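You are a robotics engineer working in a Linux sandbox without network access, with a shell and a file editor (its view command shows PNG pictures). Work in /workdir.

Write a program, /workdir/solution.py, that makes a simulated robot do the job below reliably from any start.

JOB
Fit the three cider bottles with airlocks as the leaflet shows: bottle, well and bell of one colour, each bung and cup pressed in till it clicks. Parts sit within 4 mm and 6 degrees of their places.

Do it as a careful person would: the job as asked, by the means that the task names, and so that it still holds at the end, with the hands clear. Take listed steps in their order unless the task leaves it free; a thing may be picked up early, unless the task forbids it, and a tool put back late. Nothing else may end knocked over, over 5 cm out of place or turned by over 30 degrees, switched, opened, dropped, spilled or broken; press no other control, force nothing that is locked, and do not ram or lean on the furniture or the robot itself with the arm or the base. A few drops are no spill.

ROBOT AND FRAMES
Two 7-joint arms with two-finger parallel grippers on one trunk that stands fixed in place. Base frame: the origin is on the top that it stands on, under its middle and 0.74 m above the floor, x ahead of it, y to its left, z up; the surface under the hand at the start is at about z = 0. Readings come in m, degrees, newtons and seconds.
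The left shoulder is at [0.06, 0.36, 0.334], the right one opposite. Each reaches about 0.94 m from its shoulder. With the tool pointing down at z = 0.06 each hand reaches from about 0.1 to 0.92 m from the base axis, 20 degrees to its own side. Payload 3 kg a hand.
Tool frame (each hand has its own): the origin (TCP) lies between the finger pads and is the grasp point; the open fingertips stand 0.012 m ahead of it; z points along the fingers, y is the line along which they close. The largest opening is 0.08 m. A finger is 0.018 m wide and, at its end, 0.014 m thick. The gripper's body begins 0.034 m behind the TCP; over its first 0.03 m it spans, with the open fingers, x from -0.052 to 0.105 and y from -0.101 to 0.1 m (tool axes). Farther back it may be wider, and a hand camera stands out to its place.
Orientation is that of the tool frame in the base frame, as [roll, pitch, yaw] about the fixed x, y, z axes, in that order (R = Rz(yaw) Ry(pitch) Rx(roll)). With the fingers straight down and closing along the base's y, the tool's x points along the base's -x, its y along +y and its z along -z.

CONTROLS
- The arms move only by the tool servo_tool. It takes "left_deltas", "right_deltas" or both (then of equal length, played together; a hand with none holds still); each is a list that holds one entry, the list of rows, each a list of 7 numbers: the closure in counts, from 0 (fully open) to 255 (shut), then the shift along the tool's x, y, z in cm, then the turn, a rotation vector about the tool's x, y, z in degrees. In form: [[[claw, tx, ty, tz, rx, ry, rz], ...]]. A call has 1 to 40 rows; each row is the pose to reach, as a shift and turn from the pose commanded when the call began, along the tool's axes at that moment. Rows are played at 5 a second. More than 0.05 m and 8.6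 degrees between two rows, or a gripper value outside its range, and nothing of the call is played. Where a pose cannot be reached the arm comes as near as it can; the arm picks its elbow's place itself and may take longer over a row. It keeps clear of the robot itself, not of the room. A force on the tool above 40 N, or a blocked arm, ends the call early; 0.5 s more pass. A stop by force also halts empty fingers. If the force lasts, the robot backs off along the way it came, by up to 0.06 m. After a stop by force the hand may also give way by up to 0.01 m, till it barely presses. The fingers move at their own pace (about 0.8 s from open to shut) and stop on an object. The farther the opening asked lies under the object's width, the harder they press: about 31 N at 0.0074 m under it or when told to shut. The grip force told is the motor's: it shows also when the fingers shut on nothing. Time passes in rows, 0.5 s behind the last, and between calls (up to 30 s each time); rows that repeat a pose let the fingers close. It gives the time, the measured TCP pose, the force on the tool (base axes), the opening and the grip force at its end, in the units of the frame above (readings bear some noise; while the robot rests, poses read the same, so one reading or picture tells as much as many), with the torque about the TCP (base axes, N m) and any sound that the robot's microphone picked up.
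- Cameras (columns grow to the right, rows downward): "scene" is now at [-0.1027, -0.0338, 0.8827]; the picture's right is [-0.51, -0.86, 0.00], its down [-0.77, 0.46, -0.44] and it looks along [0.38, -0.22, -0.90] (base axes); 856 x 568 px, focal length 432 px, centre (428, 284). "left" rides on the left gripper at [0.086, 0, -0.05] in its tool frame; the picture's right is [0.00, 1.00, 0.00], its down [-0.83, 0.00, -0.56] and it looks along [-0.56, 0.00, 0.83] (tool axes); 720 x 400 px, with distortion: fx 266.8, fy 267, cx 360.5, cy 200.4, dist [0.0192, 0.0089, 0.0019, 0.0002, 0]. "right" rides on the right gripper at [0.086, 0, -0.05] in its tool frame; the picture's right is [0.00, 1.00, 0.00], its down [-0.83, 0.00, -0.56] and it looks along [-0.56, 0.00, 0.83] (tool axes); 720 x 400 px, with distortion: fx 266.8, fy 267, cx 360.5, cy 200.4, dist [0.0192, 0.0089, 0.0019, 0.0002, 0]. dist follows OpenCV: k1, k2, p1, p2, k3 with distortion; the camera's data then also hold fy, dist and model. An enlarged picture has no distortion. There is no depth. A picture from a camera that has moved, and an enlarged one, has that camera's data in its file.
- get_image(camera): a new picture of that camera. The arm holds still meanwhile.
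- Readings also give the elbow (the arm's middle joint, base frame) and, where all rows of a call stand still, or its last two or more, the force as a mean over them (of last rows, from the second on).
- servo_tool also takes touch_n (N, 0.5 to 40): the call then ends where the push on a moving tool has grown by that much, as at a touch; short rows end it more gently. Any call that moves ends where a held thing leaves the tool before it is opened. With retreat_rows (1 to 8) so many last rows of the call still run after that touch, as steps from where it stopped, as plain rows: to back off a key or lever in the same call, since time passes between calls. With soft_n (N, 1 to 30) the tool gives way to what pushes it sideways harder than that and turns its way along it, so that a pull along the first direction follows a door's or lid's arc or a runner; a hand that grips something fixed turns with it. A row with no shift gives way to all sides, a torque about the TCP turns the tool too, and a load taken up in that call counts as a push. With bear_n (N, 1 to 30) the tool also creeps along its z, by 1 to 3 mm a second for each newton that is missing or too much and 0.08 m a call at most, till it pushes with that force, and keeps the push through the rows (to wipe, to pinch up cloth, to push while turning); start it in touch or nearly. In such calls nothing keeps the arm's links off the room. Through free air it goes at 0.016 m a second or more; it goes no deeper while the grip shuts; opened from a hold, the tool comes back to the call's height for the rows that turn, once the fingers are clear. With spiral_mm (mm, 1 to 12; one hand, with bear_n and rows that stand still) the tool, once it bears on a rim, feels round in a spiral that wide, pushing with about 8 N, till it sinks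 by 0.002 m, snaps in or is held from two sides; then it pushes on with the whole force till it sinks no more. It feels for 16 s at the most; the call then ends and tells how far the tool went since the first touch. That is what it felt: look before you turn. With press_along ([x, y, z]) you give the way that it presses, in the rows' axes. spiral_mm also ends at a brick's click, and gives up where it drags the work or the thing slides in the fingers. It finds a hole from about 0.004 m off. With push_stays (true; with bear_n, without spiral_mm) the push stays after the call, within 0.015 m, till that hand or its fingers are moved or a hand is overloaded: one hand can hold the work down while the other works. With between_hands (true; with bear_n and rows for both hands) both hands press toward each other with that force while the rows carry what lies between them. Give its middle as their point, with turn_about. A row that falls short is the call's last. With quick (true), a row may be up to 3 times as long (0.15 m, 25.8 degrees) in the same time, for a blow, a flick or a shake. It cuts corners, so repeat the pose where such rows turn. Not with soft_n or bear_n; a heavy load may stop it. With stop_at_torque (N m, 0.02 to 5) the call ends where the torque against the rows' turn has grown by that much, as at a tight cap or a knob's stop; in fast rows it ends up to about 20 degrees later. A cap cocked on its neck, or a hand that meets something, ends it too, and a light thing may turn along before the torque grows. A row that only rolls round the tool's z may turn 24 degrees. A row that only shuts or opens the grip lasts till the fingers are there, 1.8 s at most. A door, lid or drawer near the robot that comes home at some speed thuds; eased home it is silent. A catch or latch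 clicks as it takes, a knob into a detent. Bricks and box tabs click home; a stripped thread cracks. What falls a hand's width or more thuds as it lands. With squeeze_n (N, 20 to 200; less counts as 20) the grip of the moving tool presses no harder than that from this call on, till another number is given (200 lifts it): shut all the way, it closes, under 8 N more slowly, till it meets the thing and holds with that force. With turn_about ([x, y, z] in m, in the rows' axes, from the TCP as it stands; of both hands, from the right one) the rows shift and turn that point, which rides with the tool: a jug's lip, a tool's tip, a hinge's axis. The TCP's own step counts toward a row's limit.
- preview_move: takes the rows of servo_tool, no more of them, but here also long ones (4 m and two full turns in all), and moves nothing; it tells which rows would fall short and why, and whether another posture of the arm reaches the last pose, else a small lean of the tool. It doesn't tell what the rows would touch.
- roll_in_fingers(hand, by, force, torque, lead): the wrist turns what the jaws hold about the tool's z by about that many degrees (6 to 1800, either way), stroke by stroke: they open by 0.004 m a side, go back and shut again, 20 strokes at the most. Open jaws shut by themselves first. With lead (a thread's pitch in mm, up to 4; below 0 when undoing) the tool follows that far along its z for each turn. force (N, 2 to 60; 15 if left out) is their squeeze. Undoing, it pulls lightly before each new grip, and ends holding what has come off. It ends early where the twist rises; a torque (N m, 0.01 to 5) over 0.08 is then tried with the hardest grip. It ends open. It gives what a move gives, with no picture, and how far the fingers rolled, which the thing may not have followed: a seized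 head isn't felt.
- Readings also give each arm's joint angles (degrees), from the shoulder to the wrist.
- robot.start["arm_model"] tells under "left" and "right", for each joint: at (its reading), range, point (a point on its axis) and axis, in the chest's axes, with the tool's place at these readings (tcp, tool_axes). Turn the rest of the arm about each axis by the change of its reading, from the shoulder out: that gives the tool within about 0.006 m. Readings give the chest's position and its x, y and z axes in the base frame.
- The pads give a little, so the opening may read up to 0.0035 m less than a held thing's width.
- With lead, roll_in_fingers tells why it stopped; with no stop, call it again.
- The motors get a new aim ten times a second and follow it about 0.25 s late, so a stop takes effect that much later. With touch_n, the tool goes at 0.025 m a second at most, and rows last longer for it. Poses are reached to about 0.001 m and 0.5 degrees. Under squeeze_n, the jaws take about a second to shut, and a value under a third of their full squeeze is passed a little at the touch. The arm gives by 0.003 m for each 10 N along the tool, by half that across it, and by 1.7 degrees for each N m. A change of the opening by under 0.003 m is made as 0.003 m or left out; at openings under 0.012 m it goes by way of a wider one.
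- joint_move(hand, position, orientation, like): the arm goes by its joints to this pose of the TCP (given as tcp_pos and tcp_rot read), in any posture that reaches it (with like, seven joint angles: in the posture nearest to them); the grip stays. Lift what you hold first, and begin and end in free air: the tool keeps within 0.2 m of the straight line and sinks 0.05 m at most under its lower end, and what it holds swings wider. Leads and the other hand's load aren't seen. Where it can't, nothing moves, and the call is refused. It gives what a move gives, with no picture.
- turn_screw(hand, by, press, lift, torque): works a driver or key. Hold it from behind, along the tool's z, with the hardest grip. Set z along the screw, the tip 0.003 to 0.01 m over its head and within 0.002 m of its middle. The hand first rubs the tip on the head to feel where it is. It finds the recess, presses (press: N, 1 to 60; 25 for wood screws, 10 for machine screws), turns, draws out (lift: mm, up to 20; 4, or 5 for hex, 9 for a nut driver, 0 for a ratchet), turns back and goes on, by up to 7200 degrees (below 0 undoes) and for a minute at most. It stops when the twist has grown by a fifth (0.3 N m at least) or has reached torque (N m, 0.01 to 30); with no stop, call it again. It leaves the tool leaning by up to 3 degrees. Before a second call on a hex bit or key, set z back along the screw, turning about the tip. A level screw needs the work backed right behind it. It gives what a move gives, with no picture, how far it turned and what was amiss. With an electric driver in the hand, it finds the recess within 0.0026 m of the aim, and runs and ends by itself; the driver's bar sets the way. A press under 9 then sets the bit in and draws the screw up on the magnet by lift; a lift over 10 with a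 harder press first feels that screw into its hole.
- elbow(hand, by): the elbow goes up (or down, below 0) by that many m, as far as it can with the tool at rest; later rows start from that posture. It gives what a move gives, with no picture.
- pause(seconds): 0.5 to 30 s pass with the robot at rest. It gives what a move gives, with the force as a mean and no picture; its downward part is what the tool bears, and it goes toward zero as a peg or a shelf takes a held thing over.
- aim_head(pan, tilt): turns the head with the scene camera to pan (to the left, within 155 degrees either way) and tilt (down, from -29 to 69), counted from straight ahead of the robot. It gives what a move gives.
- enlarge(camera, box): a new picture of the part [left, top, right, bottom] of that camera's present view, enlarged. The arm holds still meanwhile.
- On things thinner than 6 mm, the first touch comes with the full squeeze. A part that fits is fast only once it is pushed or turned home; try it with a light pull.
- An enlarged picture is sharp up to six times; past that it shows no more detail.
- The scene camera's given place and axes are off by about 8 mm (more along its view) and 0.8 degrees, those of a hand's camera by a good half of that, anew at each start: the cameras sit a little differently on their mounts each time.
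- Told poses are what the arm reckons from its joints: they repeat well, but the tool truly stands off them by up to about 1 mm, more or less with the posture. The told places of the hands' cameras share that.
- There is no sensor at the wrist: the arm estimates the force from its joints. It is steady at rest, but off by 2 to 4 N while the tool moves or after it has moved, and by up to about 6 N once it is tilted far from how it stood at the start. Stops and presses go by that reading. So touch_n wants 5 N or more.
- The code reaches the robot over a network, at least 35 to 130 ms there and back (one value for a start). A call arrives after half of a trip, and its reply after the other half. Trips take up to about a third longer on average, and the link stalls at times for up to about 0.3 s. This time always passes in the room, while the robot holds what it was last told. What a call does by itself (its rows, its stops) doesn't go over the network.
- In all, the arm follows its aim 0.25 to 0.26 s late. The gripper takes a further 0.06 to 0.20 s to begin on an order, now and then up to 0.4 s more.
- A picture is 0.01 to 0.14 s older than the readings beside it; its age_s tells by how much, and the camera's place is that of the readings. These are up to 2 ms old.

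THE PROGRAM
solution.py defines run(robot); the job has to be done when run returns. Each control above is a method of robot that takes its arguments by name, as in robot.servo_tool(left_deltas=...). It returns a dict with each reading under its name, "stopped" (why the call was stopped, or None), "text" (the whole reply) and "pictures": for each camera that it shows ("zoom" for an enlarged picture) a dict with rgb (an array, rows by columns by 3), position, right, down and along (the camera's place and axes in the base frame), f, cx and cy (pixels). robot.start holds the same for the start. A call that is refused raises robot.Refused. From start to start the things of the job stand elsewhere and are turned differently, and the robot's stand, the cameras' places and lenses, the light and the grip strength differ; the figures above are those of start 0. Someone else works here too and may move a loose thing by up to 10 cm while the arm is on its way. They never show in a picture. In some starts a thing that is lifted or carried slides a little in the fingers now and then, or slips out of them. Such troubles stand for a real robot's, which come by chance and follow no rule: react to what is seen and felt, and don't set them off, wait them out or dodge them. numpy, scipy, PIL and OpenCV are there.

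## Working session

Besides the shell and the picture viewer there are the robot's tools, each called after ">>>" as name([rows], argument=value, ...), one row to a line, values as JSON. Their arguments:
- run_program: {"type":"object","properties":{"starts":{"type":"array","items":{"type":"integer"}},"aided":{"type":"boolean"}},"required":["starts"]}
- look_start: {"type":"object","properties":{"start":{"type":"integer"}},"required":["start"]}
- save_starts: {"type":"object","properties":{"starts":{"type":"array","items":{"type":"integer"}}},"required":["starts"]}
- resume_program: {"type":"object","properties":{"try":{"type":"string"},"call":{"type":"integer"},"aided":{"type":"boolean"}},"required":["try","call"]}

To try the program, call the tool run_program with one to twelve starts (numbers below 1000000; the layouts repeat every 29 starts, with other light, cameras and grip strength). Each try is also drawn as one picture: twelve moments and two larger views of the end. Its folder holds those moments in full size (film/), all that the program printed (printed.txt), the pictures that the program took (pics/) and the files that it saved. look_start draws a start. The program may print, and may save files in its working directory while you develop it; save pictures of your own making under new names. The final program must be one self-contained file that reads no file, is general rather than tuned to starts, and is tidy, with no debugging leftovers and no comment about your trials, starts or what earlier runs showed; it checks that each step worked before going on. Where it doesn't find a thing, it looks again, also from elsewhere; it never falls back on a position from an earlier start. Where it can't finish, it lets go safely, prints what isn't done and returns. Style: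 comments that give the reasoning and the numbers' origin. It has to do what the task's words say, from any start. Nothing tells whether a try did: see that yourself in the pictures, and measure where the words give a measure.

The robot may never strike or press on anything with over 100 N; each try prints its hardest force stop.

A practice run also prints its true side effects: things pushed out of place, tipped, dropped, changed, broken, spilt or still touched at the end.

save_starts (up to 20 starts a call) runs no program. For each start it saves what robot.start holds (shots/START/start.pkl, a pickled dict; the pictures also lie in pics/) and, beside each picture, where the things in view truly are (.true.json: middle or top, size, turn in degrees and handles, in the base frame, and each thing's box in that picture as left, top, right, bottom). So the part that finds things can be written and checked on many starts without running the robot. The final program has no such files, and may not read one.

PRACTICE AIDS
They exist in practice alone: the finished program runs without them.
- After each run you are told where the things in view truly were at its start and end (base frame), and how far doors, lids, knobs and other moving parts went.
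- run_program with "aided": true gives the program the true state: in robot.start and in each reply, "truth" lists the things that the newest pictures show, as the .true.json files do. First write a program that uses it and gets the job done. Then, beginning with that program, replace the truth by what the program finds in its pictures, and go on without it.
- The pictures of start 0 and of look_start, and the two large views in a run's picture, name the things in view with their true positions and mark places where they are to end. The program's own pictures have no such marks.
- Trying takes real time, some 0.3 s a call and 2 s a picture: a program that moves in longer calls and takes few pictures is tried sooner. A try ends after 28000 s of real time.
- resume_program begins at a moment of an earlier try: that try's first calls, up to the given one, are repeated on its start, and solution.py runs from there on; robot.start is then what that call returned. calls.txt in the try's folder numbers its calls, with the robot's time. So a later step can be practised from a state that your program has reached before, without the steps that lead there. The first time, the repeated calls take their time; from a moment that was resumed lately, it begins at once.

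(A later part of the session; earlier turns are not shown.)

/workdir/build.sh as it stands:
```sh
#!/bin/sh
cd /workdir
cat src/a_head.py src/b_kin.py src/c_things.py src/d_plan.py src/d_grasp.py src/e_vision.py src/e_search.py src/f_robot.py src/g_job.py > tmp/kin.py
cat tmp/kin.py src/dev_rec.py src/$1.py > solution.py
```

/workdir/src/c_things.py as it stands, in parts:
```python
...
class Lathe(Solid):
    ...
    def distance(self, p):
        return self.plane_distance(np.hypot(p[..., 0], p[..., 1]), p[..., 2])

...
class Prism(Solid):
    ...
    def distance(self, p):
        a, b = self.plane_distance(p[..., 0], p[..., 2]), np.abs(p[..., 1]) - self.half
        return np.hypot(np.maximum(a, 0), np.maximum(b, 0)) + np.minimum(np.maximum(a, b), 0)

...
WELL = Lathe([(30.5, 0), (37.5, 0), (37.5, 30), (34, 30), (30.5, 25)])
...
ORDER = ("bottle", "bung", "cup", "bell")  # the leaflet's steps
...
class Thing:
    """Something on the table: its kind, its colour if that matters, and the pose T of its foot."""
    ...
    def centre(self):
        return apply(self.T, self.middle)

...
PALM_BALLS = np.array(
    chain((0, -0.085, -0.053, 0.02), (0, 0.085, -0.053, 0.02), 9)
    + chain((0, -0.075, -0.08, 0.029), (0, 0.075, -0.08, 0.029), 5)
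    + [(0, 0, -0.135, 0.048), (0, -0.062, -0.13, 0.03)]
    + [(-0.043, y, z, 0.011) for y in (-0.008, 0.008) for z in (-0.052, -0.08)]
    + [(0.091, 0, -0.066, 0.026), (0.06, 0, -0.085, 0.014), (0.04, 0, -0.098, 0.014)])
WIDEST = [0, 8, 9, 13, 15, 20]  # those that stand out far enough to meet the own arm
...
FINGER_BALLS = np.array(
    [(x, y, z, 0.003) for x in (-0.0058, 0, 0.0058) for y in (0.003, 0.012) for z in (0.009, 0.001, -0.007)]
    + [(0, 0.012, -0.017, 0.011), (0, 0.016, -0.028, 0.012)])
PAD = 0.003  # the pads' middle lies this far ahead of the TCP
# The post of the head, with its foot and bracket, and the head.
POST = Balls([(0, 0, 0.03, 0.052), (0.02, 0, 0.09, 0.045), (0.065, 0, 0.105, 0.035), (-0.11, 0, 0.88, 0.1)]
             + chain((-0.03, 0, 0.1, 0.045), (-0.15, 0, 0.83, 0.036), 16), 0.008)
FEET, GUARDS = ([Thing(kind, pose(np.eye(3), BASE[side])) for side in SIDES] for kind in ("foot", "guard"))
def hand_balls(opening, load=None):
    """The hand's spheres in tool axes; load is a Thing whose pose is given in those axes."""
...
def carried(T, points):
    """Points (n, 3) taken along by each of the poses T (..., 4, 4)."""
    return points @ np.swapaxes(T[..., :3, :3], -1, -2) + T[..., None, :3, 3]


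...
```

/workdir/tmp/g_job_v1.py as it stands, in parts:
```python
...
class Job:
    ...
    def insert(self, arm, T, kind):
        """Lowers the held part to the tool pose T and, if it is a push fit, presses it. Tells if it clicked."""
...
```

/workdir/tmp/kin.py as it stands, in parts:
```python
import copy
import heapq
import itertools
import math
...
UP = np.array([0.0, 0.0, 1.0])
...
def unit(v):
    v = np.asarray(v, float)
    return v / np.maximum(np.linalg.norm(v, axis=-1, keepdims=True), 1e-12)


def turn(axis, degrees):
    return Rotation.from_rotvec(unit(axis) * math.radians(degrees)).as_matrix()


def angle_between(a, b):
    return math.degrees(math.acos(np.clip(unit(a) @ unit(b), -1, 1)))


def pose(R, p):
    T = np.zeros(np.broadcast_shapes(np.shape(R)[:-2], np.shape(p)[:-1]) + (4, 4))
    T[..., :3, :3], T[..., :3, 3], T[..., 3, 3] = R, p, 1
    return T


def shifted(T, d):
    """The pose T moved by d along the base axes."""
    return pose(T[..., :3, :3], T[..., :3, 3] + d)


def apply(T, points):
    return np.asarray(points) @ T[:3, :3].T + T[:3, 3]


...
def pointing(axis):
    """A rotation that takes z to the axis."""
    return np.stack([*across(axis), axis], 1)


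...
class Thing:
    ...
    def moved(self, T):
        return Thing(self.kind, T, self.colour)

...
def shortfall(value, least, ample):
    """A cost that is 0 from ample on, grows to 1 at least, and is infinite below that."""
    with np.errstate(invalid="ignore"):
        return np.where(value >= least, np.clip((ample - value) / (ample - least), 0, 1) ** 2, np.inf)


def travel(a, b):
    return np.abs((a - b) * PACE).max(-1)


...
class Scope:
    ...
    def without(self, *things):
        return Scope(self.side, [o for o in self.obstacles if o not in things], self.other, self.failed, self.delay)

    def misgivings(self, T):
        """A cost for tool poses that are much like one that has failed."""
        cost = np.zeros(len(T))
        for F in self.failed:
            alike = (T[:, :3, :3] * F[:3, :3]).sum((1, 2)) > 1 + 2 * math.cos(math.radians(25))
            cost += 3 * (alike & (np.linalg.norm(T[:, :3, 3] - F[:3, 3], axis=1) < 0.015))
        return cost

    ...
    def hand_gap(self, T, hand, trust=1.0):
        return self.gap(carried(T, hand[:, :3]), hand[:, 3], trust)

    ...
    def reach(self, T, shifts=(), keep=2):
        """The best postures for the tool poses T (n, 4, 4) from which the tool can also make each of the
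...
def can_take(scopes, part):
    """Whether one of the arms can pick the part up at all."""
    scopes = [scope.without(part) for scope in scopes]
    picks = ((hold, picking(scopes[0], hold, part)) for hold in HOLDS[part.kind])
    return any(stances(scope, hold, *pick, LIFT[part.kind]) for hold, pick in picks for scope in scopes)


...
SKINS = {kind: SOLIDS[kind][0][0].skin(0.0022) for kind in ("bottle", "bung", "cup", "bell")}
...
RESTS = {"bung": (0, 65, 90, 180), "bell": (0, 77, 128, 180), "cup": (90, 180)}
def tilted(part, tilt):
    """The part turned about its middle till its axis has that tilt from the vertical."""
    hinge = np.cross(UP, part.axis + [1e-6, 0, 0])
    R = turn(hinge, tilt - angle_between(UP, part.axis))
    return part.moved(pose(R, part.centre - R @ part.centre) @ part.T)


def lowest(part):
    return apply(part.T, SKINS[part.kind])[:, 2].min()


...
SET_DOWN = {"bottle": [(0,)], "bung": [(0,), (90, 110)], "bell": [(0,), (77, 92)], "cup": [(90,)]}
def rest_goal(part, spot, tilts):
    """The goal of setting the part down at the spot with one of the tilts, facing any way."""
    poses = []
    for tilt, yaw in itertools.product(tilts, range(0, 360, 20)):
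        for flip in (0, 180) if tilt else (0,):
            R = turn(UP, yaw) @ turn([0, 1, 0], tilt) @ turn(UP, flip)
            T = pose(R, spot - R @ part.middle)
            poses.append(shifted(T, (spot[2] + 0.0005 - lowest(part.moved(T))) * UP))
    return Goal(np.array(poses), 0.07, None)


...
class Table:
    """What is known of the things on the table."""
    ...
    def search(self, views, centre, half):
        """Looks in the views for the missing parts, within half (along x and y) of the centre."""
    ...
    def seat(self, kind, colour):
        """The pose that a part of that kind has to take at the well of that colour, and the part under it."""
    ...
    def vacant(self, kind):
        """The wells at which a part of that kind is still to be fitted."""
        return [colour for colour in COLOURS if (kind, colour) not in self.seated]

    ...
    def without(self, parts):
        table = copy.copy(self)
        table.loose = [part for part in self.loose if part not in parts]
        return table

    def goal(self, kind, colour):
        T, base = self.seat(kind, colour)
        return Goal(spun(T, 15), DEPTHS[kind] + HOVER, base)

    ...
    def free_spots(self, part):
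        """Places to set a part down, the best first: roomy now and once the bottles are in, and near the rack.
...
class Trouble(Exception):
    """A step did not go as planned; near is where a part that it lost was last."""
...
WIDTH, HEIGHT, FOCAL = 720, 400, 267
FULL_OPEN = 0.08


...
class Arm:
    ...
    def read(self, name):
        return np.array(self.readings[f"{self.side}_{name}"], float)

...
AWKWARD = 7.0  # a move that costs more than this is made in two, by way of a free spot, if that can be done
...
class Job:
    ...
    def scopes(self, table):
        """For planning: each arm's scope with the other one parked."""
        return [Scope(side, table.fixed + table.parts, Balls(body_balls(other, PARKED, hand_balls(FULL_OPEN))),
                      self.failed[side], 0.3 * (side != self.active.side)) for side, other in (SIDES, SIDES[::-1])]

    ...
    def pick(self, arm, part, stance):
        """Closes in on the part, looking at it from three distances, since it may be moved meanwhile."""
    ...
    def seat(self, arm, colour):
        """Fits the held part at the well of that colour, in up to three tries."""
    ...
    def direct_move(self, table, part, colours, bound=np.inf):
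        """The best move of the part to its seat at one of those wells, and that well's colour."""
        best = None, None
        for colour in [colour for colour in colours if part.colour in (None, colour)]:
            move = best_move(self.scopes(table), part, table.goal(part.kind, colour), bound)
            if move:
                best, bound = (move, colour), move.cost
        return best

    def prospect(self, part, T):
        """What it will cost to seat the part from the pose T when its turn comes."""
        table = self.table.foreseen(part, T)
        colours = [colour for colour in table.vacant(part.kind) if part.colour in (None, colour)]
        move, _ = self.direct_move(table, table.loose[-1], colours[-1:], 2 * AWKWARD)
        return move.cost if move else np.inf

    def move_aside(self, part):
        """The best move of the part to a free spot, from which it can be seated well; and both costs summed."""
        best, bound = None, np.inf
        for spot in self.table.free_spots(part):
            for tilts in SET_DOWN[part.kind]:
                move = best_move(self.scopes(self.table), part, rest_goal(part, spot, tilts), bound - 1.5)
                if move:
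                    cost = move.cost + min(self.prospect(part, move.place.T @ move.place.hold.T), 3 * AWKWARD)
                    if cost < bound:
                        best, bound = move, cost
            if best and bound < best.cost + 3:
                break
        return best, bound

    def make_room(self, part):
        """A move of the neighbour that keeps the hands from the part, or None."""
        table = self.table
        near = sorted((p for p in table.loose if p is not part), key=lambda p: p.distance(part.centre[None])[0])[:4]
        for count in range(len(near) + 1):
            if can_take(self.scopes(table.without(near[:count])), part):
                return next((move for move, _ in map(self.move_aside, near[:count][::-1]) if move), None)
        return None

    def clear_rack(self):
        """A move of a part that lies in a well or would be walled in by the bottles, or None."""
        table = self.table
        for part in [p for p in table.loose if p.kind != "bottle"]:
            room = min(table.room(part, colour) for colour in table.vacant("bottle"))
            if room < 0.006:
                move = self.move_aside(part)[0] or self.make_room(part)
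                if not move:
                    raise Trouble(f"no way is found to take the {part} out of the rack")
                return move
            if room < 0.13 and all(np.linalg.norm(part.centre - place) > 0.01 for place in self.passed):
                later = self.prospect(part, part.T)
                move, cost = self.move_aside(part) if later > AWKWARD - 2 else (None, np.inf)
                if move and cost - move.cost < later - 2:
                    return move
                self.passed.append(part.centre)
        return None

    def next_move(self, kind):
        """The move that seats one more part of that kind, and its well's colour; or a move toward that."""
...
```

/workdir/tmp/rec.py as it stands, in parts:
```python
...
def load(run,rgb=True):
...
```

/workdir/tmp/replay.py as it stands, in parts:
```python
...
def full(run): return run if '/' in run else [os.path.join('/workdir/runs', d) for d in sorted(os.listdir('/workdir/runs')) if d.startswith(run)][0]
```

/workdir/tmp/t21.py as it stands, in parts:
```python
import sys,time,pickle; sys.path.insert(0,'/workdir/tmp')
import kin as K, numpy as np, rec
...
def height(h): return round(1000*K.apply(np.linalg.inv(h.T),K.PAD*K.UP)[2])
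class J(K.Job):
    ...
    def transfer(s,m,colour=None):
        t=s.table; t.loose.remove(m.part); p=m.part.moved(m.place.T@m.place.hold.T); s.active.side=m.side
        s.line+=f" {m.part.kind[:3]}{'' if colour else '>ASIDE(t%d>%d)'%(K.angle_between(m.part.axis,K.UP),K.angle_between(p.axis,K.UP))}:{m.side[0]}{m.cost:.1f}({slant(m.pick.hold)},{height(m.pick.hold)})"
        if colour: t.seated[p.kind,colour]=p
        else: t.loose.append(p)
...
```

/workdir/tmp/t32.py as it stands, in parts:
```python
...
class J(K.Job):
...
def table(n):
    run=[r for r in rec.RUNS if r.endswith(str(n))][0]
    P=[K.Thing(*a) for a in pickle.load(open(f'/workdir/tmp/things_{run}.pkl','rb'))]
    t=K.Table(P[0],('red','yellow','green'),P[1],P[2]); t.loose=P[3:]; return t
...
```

```bash
cd /workdir
cat > src/d_grasp.py <<'E'

# ---------------------------------------------------------------- choosing grasps
# Grips square to a part's axis: the height of the pads' middle, the part's width there (m), and a cost.
GRIPS = {
    "bottle": [(0.156, 0.0286, 0)],
    "bung": [(0.0265, 0.031, 0), (0.03, 0.031, 0.5), (0.0225, 0.031, 0.2), (0.005, 0.018, 0.6)],
    "cup": [(0.052, 0.0374, 0), (0.059, 0.0374, 0.15), (0.066, 0.0374, 0.35), (0.073, 0.0374, 0.9),
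            (0.045, 0.0374, 0.1), (0.038, 0.0374, 0.4), (0.012, 0.0174, 0.6)],
    "bell": [(0.0515, 0.018, 0), (0.054, 0.018, 0.3), (0.011, 0.024, 0.3), (0.038, 0.041, 1.5)],
}
# Pairs of opposite corners of a part's outline (mm), and a cost: grips that will do to move it out of a tight spot.
CORNERS = {
    "bottle": [],
    "bung": [((0, 32), (0, 0), 0), ((15.5, 32), (-15.5, 15), 0.3), ((15.5, 32), (-9, 4), 0.6)],
    "cup": [((18.7, 77), (-18.7, 31), 0.3), ((0, 77), (0, 0), 3)],
    "bell": [((0, 56), (0, 0), 0), ((20.5, 38), (-12, 0), 0.6)],
}
MARGINS = ((0.018, 0.0), (0.012, 0.25), (0.007, 0.9))  # how much wider than the part the fingers open, and the cost
BACK = 0.09  # the hand comes in, and leaves, along its fingers from this far off
LIFT = {"bottle": 0.11, "bung": 0.08, "cup": 0.08, "bell": 0.08}  # clears wells and lying parts
HOVER = 0.03  # of a part's foot over the rim that it is to enter

# T is the part's pose in tool axes; a pinch takes it lightly, with the very fingertips.
Hold = namedtuple("Hold", "T width cost pinch", defaults=[False])
# A tool pose with the hand's opening there, and the postures BACK from it and straight above it.
Stance = namedtuple("Stance", "cost hold T opening back above")
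# The poses that will do for a part, the height that it comes down from, and the part that takes it, if any.
Goal = namedtuple("Goal", "poses rise base")
Move = namedtuple("Move", "cost side part goal pick place")


def holds(kind, pairs, offsets, step):
    """The ways to hold a part between pairs of points of its outline, with the hand slanted about the line
    between them in steps (degrees). The offsets tell how far that line may lie off the pads' middle, along
    the tool's x and z, and at what cost."""
    out = []
    for (a, b, cost), (x, z, extra), slant in itertools.product(pairs, offsets, np.arange(180, -180, -step)):
        width, skew = math.dist(a, b), math.degrees(math.atan2(b[1] - a[1], a[0] - b[0]))
        R = turn([0, 1, 0], 180 - slant) @ turn([1, 0, 0], skew)
        T, hand = pose(R, [x, 0, PAD + z] - R @ np.r_[0, np.add(a, b) / 2]), hand_balls(width + 0.004)
        if z and (kind == "bottle" or not 40 < abs(slant) < 140):
            continue
        if (Thing(kind, T).distance(hand[:, :3]) - hand[:, 3]).min() > 0.001:
            # From above, a push runs along the fingers and the camera sees the part from the side.
            awkward = (2.0 if kind in ("bottle", "bung") else 0.5) * (min(abs(slant), 120) / 90) ** 2
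            out.append(Hold(T, width, cost + extra + min(awkward, 1.2)))
    return out


def square_pairs(kind):
    return [((width / 2, height), (-width / 2, height), cost) for height, width, cost in GRIPS[kind]]


def makeshifts(kind):
    """Holds that are tried only where the ordinary ones have little room: finer slants, the pads' edges, and
    the corners. A bung stands just 2 mm out of a well, and is pinched by that."""
    pairs = square_pairs(kind)
    for a, b, cost in CORNERS[kind]:
        pairs += [(*np.array([a, b]) / 1000, cost), (*np.array([b, a]) * [-0.001, 0.001], cost)]
    found = holds(kind, pairs, ((0, 0, 2), (0, 0.005, 2.5), (0.005, 0, 3), (-0.005, 0, 3)), 7.5)
    pinch = Hold(pose(turn([0, 1, 0], 180), (0.032 + TIP + 0.0005) * UP), 0.031, 4, True)
    return found + [pinch] * (kind == "bung")


HOLDS = {kind: holds(kind, square_pairs(kind), ((0, 0, 0), (0, 0.005, 0.7)), 15) for kind in ORDER}
ALL_HOLDS = {kind: HOLDS[kind] + makeshifts(kind) for kind in ORDER}


def spun(T, step=10):
    """The pose of a round part, turned about its axis in steps; the first has its y level."""
    R = pointing(unit(T[:3, 2]))
    return pose(np.array([R @ turn(UP, a) for a in range(-90, 270, step)]), T[:3, 3])


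def swung(T, axis, foot):
    """The pose of a round part with that axis and foot, turned as little as may be from the pose T."""
    return pose(Rotation.align_vectors([unit(axis)], T[None, :3, 2])[0].as_matrix() @ T[:3, :3], foot)


def aligned(tool, held, seat):
    """The tool pose, turned as little as may be from tool, that brings the round part held to the seat."""
    return swung(tool @ held, seat[:3, 2], seat[:3, 3]) @ np.linalg.inv(held)


def hand_costs(scope, hold, T, rise):
    """For each tool pose: the cost of the little room that the hand has there, on its way in and on its
    way up, and the best opening."""
    cost, opening, shut = np.full(len(T), np.inf), np.zeros(len(T)), np.zeros(len(T))
    near = np.flatnonzero(carried(T, PALM_BALLS[WIDEST, :3])[..., 2].min(1) > 0.02)
    for z in (0, rise / 2, rise):
        if len(near):
            gap = scope.hand_gap(shifted(T[near], z * UP), hand_balls(hold.width), 2)
            shut[near] = np.minimum(shut[near], gap) if z else gap
            near = near[gap > 0.0015]
    for margin, extra in MARGINS:
        near, wide = np.flatnonzero((shut > 0.0015) & (cost > extra)), min(hold.width + margin, FULL_OPEN)
        if len(near):
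            way = np.array([shifted(T[near], -d * T[near, :3, 2]) for d in (0, 0.015, 0.04, BACK)])
            least = np.minimum(shut[near], scope.hand_gap(way, hand_balls(wide), 2).min(0))
            value = extra + 3 * shortfall(least, 0.0015, 0.012)
            better = value < cost[near]
            cost[near[better]], opening[near[better]] = value[better], wide
    return cost, opening


def picking(scope, hold, part, step=10):
    """The tool poses that take the part in that hold, with their hand_costs."""
    T = spun(part.T, step) @ np.linalg.inv(hold.T)
    return T, *hand_costs(scope, hold, T, LIFT[part.kind])


def placing(scope, hold, goal):
    """The tool poses that put a held part at the goal, with their hand_costs. The fingers may come right up to
    the base: if they meet it in the last millimetres, the part is in, and can be pressed from above."""
    T = goal.poses @ np.linalg.inv(hold.T)
    cost, opening = hand_costs(scope.without(goal.base), hold, T, goal.rise)
    if goal.base is not None:
        hand = hand_balls(hold.width)
        cost = cost + 6 * shortfall((goal.base.distance(apply(T[0], hand[:, :3])) - hand[:, 3]).min(), -0.004, 0.003)
    return T, cost, opening


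def stances(scope, hold, T, cost, opening, rise):
    """The tool poses, with their hand_costs, that the arm can take: the cheapest first."""
    fine = np.flatnonzero(np.isfinite(cost))
    if not len(fine):
        return []
    index, effort, (_, back, above) = scope.reach(T[fine], [-BACK * T[fine, :3, 2], rise * UP])
    effort = effort + (cost + scope.misgivings(T))[fine[index]]
    return sorted((Stance(e, hold, T[k], opening[k], b, a) for k, e, b, a in zip(fine[index], effort, back, above)),
                  key=lambda stance: stance.cost)


class Grasps:
    """The ways in which the arms can take one part in one of the holds, worked out as they are asked for."""

    def __init__(self, scopes, part, choice):
        self.scopes, self.part, self.holds = [scope.without(part) for scope in scopes], part, choice[part.kind]
        self.room = functools.cache(lambda k: picking(self.scopes[0], self.holds[k], part))
        self.picks = functools.cache(lambda k, scope: stances(scope, self.holds[k], *self.room(k), LIFT[part.kind]))

    def exist(self):
        return any(self.picks(k, scope) for k in range(len(self.holds)) for scope in self.scopes)

    def best_move(self, goal, bound=np.inf):
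        """The cheapest way, under the bound, to take the part to the goal, or None. The room for the hand is
        quick to tell, so the arm's postures are worked out only for holds that may still win."""
        queue, best, patience = sorted((hold.cost, k, None) for k, hold in enumerate(self.holds)), None, 12
        # Two postures cost about 0.6 at best; a move that is hardly cheaper is not worth the search.
        while queue and patience and queue[0][0] + 0.6 < 0.85 * bound:
            _, k, place = heapq.heappop(queue)
            hold, room = self.holds[k], self.room(k)[1].min()
            if place is None:
                if hold.cost + room < bound:
                    place = placing(self.scopes[0], hold, goal)
                    heapq.heappush(queue, (hold.cost + room + place[1].min(), k, place))
                continue
            for scope in self.scopes:
                picks = self.picks(k, scope)[:6]
                for a, b in itertools.product(picks, stances(scope, hold, *place, goal.rise)[:12] if picks else []):
                    cost = hold.cost + a.cost + b.cost + travel(a.above, b.above) / 250 + scope.delay
                    if cost < bound:
                        best, bound = Move(cost, scope.side, self.part, goal, a, b), cost
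            patience -= best is not None
        return best

E
python - <<'E'
def sub(p,*pairs):
    s=open(p).read()
    for a,b in pairs:
        assert s.count(a)==1,(p,a,s.count(a)); s=s.replace(a,b)
    open(p,'w').write(s)
open('/workdir/tmp/ed.py','w').write('''def sub(p,*pairs):
    p='/workdir/src/'+p+'.py'; s=open(p).read()
    for a,b in pairs:
        assert s.count(a)==1,(p,a,s.count(a)); s=s.replace(a,b)
    open(p,'w').write(s)
''')
import sys; sys.path.insert(0,'/workdir/tmp')
from ed import sub
sub('a_head',('import heapq\n','import functools\nimport heapq\n'))
sub('c_things',('PAD = 0.003  # the pads\' middle lies this far ahead of the TCP\n','PAD, TIP = 0.003, 0.0125  # how far the pads\' middle and the fingertips lie ahead of the TCP\nFULL_OPEN = 0.08\n'),
 ('for z in (0.009, 0.001, -0.007)]','for z in (0.0095, 0.001, -0.007)]'))
sub('f_robot',('FULL_OPEN = 0.08\n',''))
sub('e_search',('for flip in (0, 180) if tilt else (0,):','for flip in (0, 180) if tilt else (0,):'))
sub('g_job',('''        best = None, None
        for colour in [colour for colour in colours if part.colour in (None, colour)]:
            move = best_move(self.scopes(table), part, table.goal(part.kind, colour), bound)
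''','''        best, grasps = (None, None), Grasps(self.scopes(table), part, HOLDS)
        for colour in [colour for colour in colours if part.colour in (None, colour)]:
            move = grasps.best_move(table.goal(part.kind, colour), bound)
'''),
('''        best, bound = None, np.inf
        for spot in self.table.free_spots(part):
            for tilts in SET_DOWN[part.kind]:
                move = best_move(self.scopes(self.table), part, rest_goal(part, spot, tilts), bound - 1.5)
''','''        best, bound, grasps = None, np.inf, Grasps(self.scopes(self.table), part, ALL_HOLDS)
        for spot in self.table.free_spots(part):
            for tilts in SET_DOWN[part.kind]:
                move = grasps.best_move(rest_goal(part, spot, tilts), bound - 1.5)
'''),
('if can_take(self.scopes(table.without(near[:count])), part):','if Grasps(self.scopes(table.without(near[:count])), part, ALL_HOLDS).exist():'),
('if room < 0.13 and all(','if all('))
E
export OMP_NUM_THREADS=1 OPENBLAS_NUM_THREADS=1; ./build.sh dev_main
python - <<'E'
import re
s=open('/workdir/tmp/t21.py').read()
s=s.replace("({slant(m.pick.hold)},{height(m.pick.hold)})\"","{'' if m.pick.hold.cost<2 else '*%d,%d,sk%d'%(slant(m.pick.hold),height(m.pick.hold),np.degrees(np.arcsin(np.clip(m.pick.hold.T[1,2],-1,1))))}\"")
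open('/workdir/tmp/t21.py','w').write(s)
E
cd tmp; time python -c "import kin; print({k:(len(kin.HOLDS[k]),len(v)) for k,v in kin.ALL_HOLDS.items()})"; cd ..; (timeout 570 python tmp/t21.py 0 8 > tmp/o1.txt &  timeout 570 python tmp/t21.py 8 16 > tmp/o2.txt; wait); cat tmp/o1.txt tmp/o2.txt
```

```text
{'bottle': (14, 91), 'bung': (124, 1429), 'cup': (219, 1710), 'bell': (102, 962)}
116 14s  bel>ASIDE(t0>0):r1.1 bel>ASIDE(t1>0):l2.6 bot:l0.4 bot:l1.0 bot:l1.0 bun:r0.8 bun:r0.7 bun:r0.9 cup:r1.1 cup:r4.3 bel:l0.7 bel:l1.0 bel:r1.1
117 30s  bel>ASIDE(t0>0):l1.2 cup>ASIDE(t90>89):l3.7 cup>ASIDE(t89>89):r3.5 bot:l0.6 bot:l0.8 bot:r0.9 bun:r0.6 bun:r1.7 !!no way is found to take a bung [([0.176, -0.336, 0.016], 0)]
118 29s  bel>ASIDE(t128>92):l2.5 bun>ASIDE(t179>109):l5.1*-135,1,sk0 cup>ASIDE(t90>89):l4.2 bot:l0.4 bot:l0.9 bot:l1.3 bun:l0.8 bun:l1.0 bun:l2.4 cup:l1.4 cup:l1.4 cup:l3.7 bel:r0.9 bel:r0.8 bel:l1.7
119 26s  bun>ASIDE(t179>109):r5.2*-135,1,sk0 cup>ASIDE(t90>89):l4.0 bot:l0.6 bot:l0.6 bot:l0.3 bun:l0.9 bun:l1.8 bun:l2.4 cup:l1.3 cup:l1.7 cup:r3.5 bel:l0.9 bel:l1.1 bel:l1.3
120 45s  bun>ASIDE(t32>90):l4.3 cup>ASIDE(t90>89):l6.2 cup>ASIDE(t89>89):r11.0*75,55,sk-50 bot:l0.6 bot:l0.4 bot:r1.6 bun:r2.6 bun:l3.5 !!no way is found to take a bung [([0.196, -0.339, 0.013], 78)]
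121 25s  bun>ASIDE(t0>0):l11.4*0,42,sk0 cup>ASIDE(t89>90):r5.1 bot:r0.5 bot:l0.9 bot:l0.9 bun:r0.8 bun:r1.2 bun:r2.7 cup:r1.0 cup:r1.4 cup:r2.5 bel:r0.7 bel:r0.7 bel:r0.8
122 24s  bel>ASIDE(t0>0):l2.5 bel>ASIDE(t77>91):r5.0*128,8,sk0 bun>ASIDE(t0>0):l4.2 bot:l0.7 bot:l0.7 bot:r1.4 bun:r0.6 bun:r0.5 bun:l0.9 cup:r1.6 cup:r3.5 cup:r4.5 bel:r0.7 bel:r0.9 bel:r1.5
124 41s  cup>ASIDE(t89>89):r4.0*120,9,sk0 cup>ASIDE(t89>89):r1.4 bot:r0.7 bot:r0.4 bot:l0.8 bun:l0.7 bun:r0.9 bun:r0.6 cup:r1.9 cup:r2.9 !!no way is found to take a cup [([0.179, -0.27, 0.019], 90)]
126 21s  bel>ASIDE(t0>0):l1.3 bun>ASIDE(t0>0):r4.8 bot:l0.6 bot:l0.3 bot:r1.1 bun:r0.9 bun:r0.7 bun:l2.6 cup:r1.4 cup:r3.1 cup:r3.6 bel:r0.9 bel:l1.1 bel:l1.7
128 26s  bun>ASIDE(t0>0):l2.4 bot:r0.7 bot:l0.7 bot:r1.2 bun:l0.7 bun:r1.4 bun:r4.1*60,32,sk0 cup:r2.0 cup:l2.5 cup:r5.5 bel:r0.4 bel:l1.0 bel:l1.2
132 28s  bel>ASIDE(t179>92):l3.7 bun>ASIDE(t0>0):l1.1 cup>ASIDE(t89>89):l3.0 cup>ASIDE(t90>89):r5.3 bot:r0.4 bot:r0.7 bot:r0.7 bun:r0.9 bun:r0.9 bun:l1.1 cup:r1.3 cup:l2.5 cup:l4.6 bel:l1.0 bel:l1.9 bel:r4.6
139 29s  bun>ASIDE(t176>109):l5.0*-135,1,sk0 cup>ASIDE(t90>89):l6.4*120,52,sk-50 bot:r0.9 bot:l1.1 bot:l1.3 bun:l0.9 bun:l1.0 bun:l2.2 cup:r1.2 cup:l1.7 cup:r2.2 bel:r0.4 bel:r1.1 bel:r3.2
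140 27s  bun>ASIDE(t176>109):r7.7*-135,1,sk0 cup>ASIDE(t89>89):r6.6 bot:r0.5 bot:l0.7 bot:l0.8 bun:r0.8 bun:r2.5 bun:r4.5 cup:r1.1 cup:r2.4 cup:r4.8 bel:r0.9 bel:r0.7 bel:r0.8
142 28s  bel>ASIDE(t127>92):l2.2 cup>ASIDE(t90>89):l2.2 bot:l0.4 bot:l0.4 bot:l0.8 bun:l0.9 bun:l3.5 bun:r3.6 cup:l1.6 cup:l2.2 cup:r3.6 bel:r0.4 bel:r1.0 bel:l2.3
143 33s  bun>ASIDE(t179>109):r3.4*-120,2,sk0 cup>ASIDE(t89>89):l4.3 cup>ASIDE(t90>89):r6.1*128,52,sk-50 bot:r0.5 bot:l0.7 bot:r1.1 bun:r0.6 bun:l0.9 bun:r2.0 cup:l1.3 cup:l1.6 cup:r3.2 bel:r0.8 bel:r1.1 bel:l2.7
144 26s  cup>ASIDE(t90>89):r2.1 bot:l0.7 bot:l0.8 bot:l0.9 bun:l0.8 bun:l1.1 bun:r1.6 cup:r1.1 cup:r1.3 cup:l5.2 bel:r0.7 bel:r0.9 bel:l1.3
real	0m1.673s
user	0m1.433s
sys	0m0.128s
```

```bash
cd /workdir; export OMP_NUM_THREADS=1 OPENBLAS_NUM_THREADS=1; cat > tmp/t33.py <<'E'
from t32 import *
def skew(h): return round(np.degrees(np.arcsin(np.clip(h.T[1,2],-1,1))))
def blockers(t,part,n=5):
    j=J(t); sc=j.scopes(t)[0].without(part); res=[]
    for hold in ALL_HOLDS[part.kind]:
        T=spun(part.T,5)@np.linalg.inv(hold.T); hb=hand_balls(min(hold.width+.007,.08))
        P=carried(T,hb[:,:3]); ok=np.flatnonzero((P[...,2]-hb[:,3]).min(1)>-.003)
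        if not len(ok): continue
        g=sc.hand_gap(T[ok],hb,2); k=ok[g.argmax()]; res.append((g.max(),hold,T[k],hb))
    res.sort(key=lambda r:-r[0])
    for g,hold,T,hb in res[:n]:
        P=apply(T,hb[:,:3]); ds=[((o.distance(P)-hb[:,3]-o.berth),getattr(o,'kind','balls')) for o in (POST,*GUARDS,sc.other,*sc.obstacles)]+[(2*(P[:,2]-hb[:,3]),'table')]
        ds=sorted((round(d.min()*1000,1),k,int(d.argmin())) for d,k in ds)[:3]
        st=[len(stances(s.without(part),hold,T[None],np.zeros(1),np.zeros(1),.08)) for s in j.scopes(t)]
        print('  gap %.1f slant %d h %d skew %d'%(g*1000,slant(hold),height(hold),skew(hold)),[(float(a),b,c) for a,b,c in ds],st)
if __name__=='__main__':
  for n,kind,at_ in ((117,'bung',(.176,-.336)),(120,'bung',(.196,-.339)),(124,'cup',(.179,-.27))):
    t=table(n); part=min([p for p in t.loose if p.kind==kind],key=lambda p:np.linalg.norm(p.centre[:2]-at_))
    print(n,'rack',t.rack.centre,'board',t.fixed[2].centre,part.centre,part.axis)
    blockers(t.without([p for p in t.loose if p is not part]),part)
E
python tmp/t33.py
```

```text
117 rack [0.271 0.051 0.023] board [ 0.32  -0.264  0.015] [ 0.176 -0.336  0.016] [ 0. -0.  1.]
  gap -3.0 slant -30 h 24 skew 0 [(-3.0, 'guard', 16), (-2.0, 'board', 20), (24.1, 'table', 20)] [2, 0]
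  gap -3.0 slant -30 h 27 skew 0 [(-3.0, 'guard', 16), (1.0, 'board', 20), (26.8, 'foot', 46)] [2, 0]
  gap -3.0 slant 60 h 32 skew 0 [(-3.0, 'board', 16), (3.0, 'guard', 35), (23.1, 'table', 16)] [2, 2]
  gap -3.0 slant 60 h 32 skew 0 [(-3.0, 'board', 16), (3.0, 'guard', 35), (23.1, 'table', 16)] [2, 2]
  gap -4.0 slant 60 h 34 skew 0 [(-4.0, 'guard', 35), (-2.7, 'board', 16), (20.9, 'foot', 32)] [2, 2]
120 rack [ 0.271 -0.1    0.023] board [ 0.344 -0.441  0.015] [ 0.196 -0.339  0.013] [-0.819 -0.537  0.2  ]
  gap 5.0 slant -105 h 21 skew 0 [(5.0, 'guard', 16), (7.3, 'rack', 20), (9.6, 'table', 38)] [2, 0]
  gap 5.0 slant -105 h 21 skew 0 [(5.0, 'guard', 16), (7.3, 'rack', 20), (9.6, 'table', 38)] [2, 0]
  gap 4.0 slant -105 h 25 skew 0 [(4.0, 'guard', 16), (6.0, 'table', 38), (7.5, 'board', 8)] [2, 0]
  gap 4.0 slant -105 h 25 skew 0 [(4.0, 'guard', 16), (6.0, 'table', 38), (7.5, 'board', 8)] [2, 0]
  gap 4.0 slant -97 h 4 skew 0 [(4.0, 'board', 39), (4.9, 'table', 38), (8.1, 'rack', 20)] [2, 0]
124 rack [ 0.27  -0.1    0.023] board [ 0.319 -0.415  0.015] [ 0.179 -0.27   0.019] [ 0.941 -0.339  0.   ]
  gap 7.0 slant 98 h 54 skew 51 [(7.0, 'board', 29), (7.1, 'guard', 14), (7.2, 'table', 58)] [0, 1]
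  gap 4.0 slant 90 h 54 skew 51 [(4.0, 'board', 35), (6.2, 'rack', 20), (11.3, 'table', 58)] [0, 0]
  gap 3.9 slant 180 h 38 skew 90 [(3.9, 'rack', 20), (4.2, 'foot', 43), (5.0, 'guard', 9)] [0, 0]
  gap 3.9 slant 165 h 38 skew 90 [(3.9, 'rack', 20), (4.2, 'foot', 43), (5.0, 'guard', 9)] [0, 0]
  gap 3.9 slant 150 h 38 skew 90 [(3.9, 'rack', 20), (4.2, 'foot', 43), (5.0, 'guard', 9)] [0, 0]
```

```bash
cd /workdir; export OMP_NUM_THREADS=1 OPENBLAS_NUM_THREADS=1; python - <<'E'
import sys; sys.path.insert(0,'/workdir/tmp')
from ed import sub
sub('d_grasp',('''    the corners. A bung stands just 2 mm out of a well, and is pinched by that."""''','''    the corners. A bung may also be pinched by its top edge, which is all that stands out of a well: those holds
    put the pads' lowest corners level with that edge, and the hand feels its way down from there."""'''),
('''    pinch = Hold(pose(turn([0, 1, 0], 180), (0.032 + TIP + 0.0005) * UP), 0.031, 4, True)
    return found + [pinch] * (kind == "bung")
''','''    for slant in np.arange(-45, 76, 7.5) if kind == "bung" else ():
        R = turn([0, 1, 0], 180 - slant)
        found.append(Hold(pose(R, [-0.007 * np.sign(slant), 0, TIP] - R @ (0.0322 * UP)), 0.031, 4 + abs(slant) / 60, True))
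    return found
'''),
('''        self.room = functools.cache(lambda k: picking(self.scopes[0], self.holds[k], part))
''','''        self.room = functools.cache(lambda k: picking(self.scopes[0], self.holds[k], part, 10 if choice is HOLDS else 5))
'''))
sub('g_job',('''        for part in [p for p in table.loose if p.kind != "bottle"]:
            room = min(table.room(part, colour) for colour in table.vacant("bottle"))
            if room < 0.006:
                move = self.move_aside(part)[0] or self.make_room(part)
                if not move:
                    raise Trouble(f"no way is found to take the {part} out of the rack")
                return move
            if all(np.linalg.norm(part.centre - place) > 0.01 for place in self.passed):
                later = self.prospect(part, part.T)
                move, cost = self.move_aside(part) if later > AWKWARD - 2 else (None, np.inf)
                if move and cost - move.cost < later - 2:
                    return move
                self.passed.append(part.centre)
        return None
''','''        room = {part: min(table.room(part, colour) for colour in table.vacant("bottle"))
                for part in table.loose if part.kind != "bottle"}
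        for part in sorted(room, key=room.get):
            in_well = room[part] < 0.006
            if in_well or all(np.linalg.norm(part.centre - place) > 0.01 for place in self.passed):
                later = np.inf if in_well else self.prospect(part, part.T)
                move, cost = self.move_aside(part) if later > AWKWARD - 2 else (None, np.inf)
                if move and cost - move.cost < later - 2:
                    return move
                move = later > 2 * AWKWARD and self.make_room(part)
                if move:
                    return move
                if in_well:
                    raise Trouble(f"no way is found to take the {part} out of the rack")
                self.passed.append(part.centre)
        return None
'''))
E
./build.sh dev_main; python - <<'E'
import sys; sys.path.insert(0,'/workdir/tmp')
from kin import *
for h in ALL_HOLDS['bung']:
    if h.pinch and abs(h.T[0,2])>.7: 
        hb=hand_balls(.031)[21:41]; P=apply(np.linalg.inv(h.T),hb[:,:3]); k=(P[:,2]-hb[:,3]).argmin(); print(round(h.T[0,2],2),P[k]-[0,0,hb[k,3]])
E
cat > tmp/t35.py <<'E'
import sys,time,pickle; sys.path.insert(0,'/workdir/tmp')
import kin as K, numpy as np, rec
from kin import *
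def slant(h): return round(np.degrees(np.arctan2(h.T[0,2],-h.T[2,2])))
def height(h): return round(1000*K.apply(np.linalg.inv(h.T),K.PAD*K.UP)[2])
class J(K.Job):
    def __init__(s,t): s.table=t; s.failed={x:[] for x in K.SIDES}; s.passed=[]; s.line=''; s.active=type('A',(),{'side':'right'}); s.n=0; s.worst=0
    def transfer(s,m,colour=None):
        t=s.table; t.loose.remove(m.part); p=m.part.moved(m.place.T@m.place.hold.T); s.active.side=m.side; s.n+=not colour
        if m.cost>7: s.line+=f" {m.part.kind[:3]}{'' if colour else '>'}:{m.cost:.0f}"+('p' if m.pick.hold.pinch else '')+('s%d'%np.degrees(np.arcsin(np.clip(m.pick.hold.T[1,2],-1,1))) if abs(m.pick.hold.T[1,2])>.1 else '')
        if colour: t.seated[p.kind,colour]=p
        else: t.loose.append(p)
def layout(seed):
    run=rec.RUNS[seed%16]; rng=np.random.default_rng(seed)
    P=[K.Thing(*a) for a in pickle.load(open(f'/workdir/tmp/things_{run}.pkl','rb'))]
    t=K.Table(P[0],('red','yellow','green'),P[1],P[2])
    if seed<16: t.loose=P[3:]; return t
    t.loose=[p for p in P[3:] if p.kind=='bottle']
    for p in P[3:]:
        while p.kind!='bottle':
            q=tilted(p,min(RESTS[p.kind],key=lambda a:abs(a-angle_between(p.axis,UP)))); R=turn(UP,rng.uniform(0,360))
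            q=q.moved(pose(R,q.centre-R@q.centre+np.r_[rng.normal(0,.03,2),0])@q.T); c=q.centre
            z=max([0]+[h for o,h in((t.rack,.016),(t.fixed[2],.015)) if o.distance(c[None]*[1,1,0]+.007*UP)[0]<0])
            q=q.moved(shifted(q.T,(z+.0005-lowest(q))*UP)); S=apply(q.T,SKINS[q.kind])
            if min(o.distance(S).min() for o in t.fixed+t.loose+[POST])>-.0005 and min(np.hypot(S[:,0]-.06,S[:,1]-y).min() for y in(.36,-.36))>.1 and .12<c[0]<.565: t.loose.append(q); break
    return t
def dry(seed):
    t=layout(seed); t0=time.time(); j=J(t); n=0
    try:
        for kind in K.ORDER:
            while any(p.kind==kind for p in t.loose):
                j.transfer(*j.next_move(kind)); n+=1
                if n>28: raise Trouble('endless')
            for c in K.COLOURS: t.seated.setdefault((kind,c),K.Thing(kind,t.seat(kind,c)[0]))
    except K.Trouble as e: j.line+=f' !!{e} '+str([(np.round(p.centre,3).tolist(),round(K.angle_between(p.axis,K.UP))) for p in t.loose if p.kind in str(e)][:3])
    print(seed,'%.0fs'%(time.time()-t0),'aside',j.n,j.line,flush=True); return j
if __name__=='__main__':
    for a in sys.argv[1:]: dry(int(a))
E
(timeout 570 python tmp/t35.py 1 7 16 17 18 19 20 21 22 23 24 25 > tmp/o1.txt &  timeout 570 python tmp/t35.py 4 26 27 28 29 30 31 32 33 34 35 > tmp/o2.txt; wait); cat tmp/o1.txt tmp/o2.txt
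```

```text
-0.71 [-0.00127279  0.0185      0.03216985]
0.71 [0.00127279 0.0185     0.03216985]
0.79 [0.00164955 0.0185     0.03197831]
0.87 [0.00199808 0.0185     0.03173923]
0.92 [0.00231242 0.0185     0.03145671]
0.97 [0.00258719 0.0185     0.03113557]
1 35s aside 4  bun>:9p
7 41s aside 4  cup>:9
16 15s aside 1 
17 61s aside 0  !!no way is found to take a cup [([0.167, -0.3, 0.019], 90)]
18 27s aside 3 
19 22s aside 2 
20 42s aside 4  bun>:9p
21 25s aside 3  bun>:8p
22 26s aside 1 
23 40s aside 3 
24 15s aside 0 
25 24s aside 1 
4 55s aside 5 
26 29s aside 4 
27 67s aside 1  !!no way is found to take a cup [([0.182, -0.308, 0.019], 90)]
28 31s aside 4  cup>:8s50
29 27s aside 3 
30 26s aside 1 
31 19s aside 1 
32 14s aside 1 
33 25s aside 2 
34 35s aside 3 
35 34s aside 3 
```

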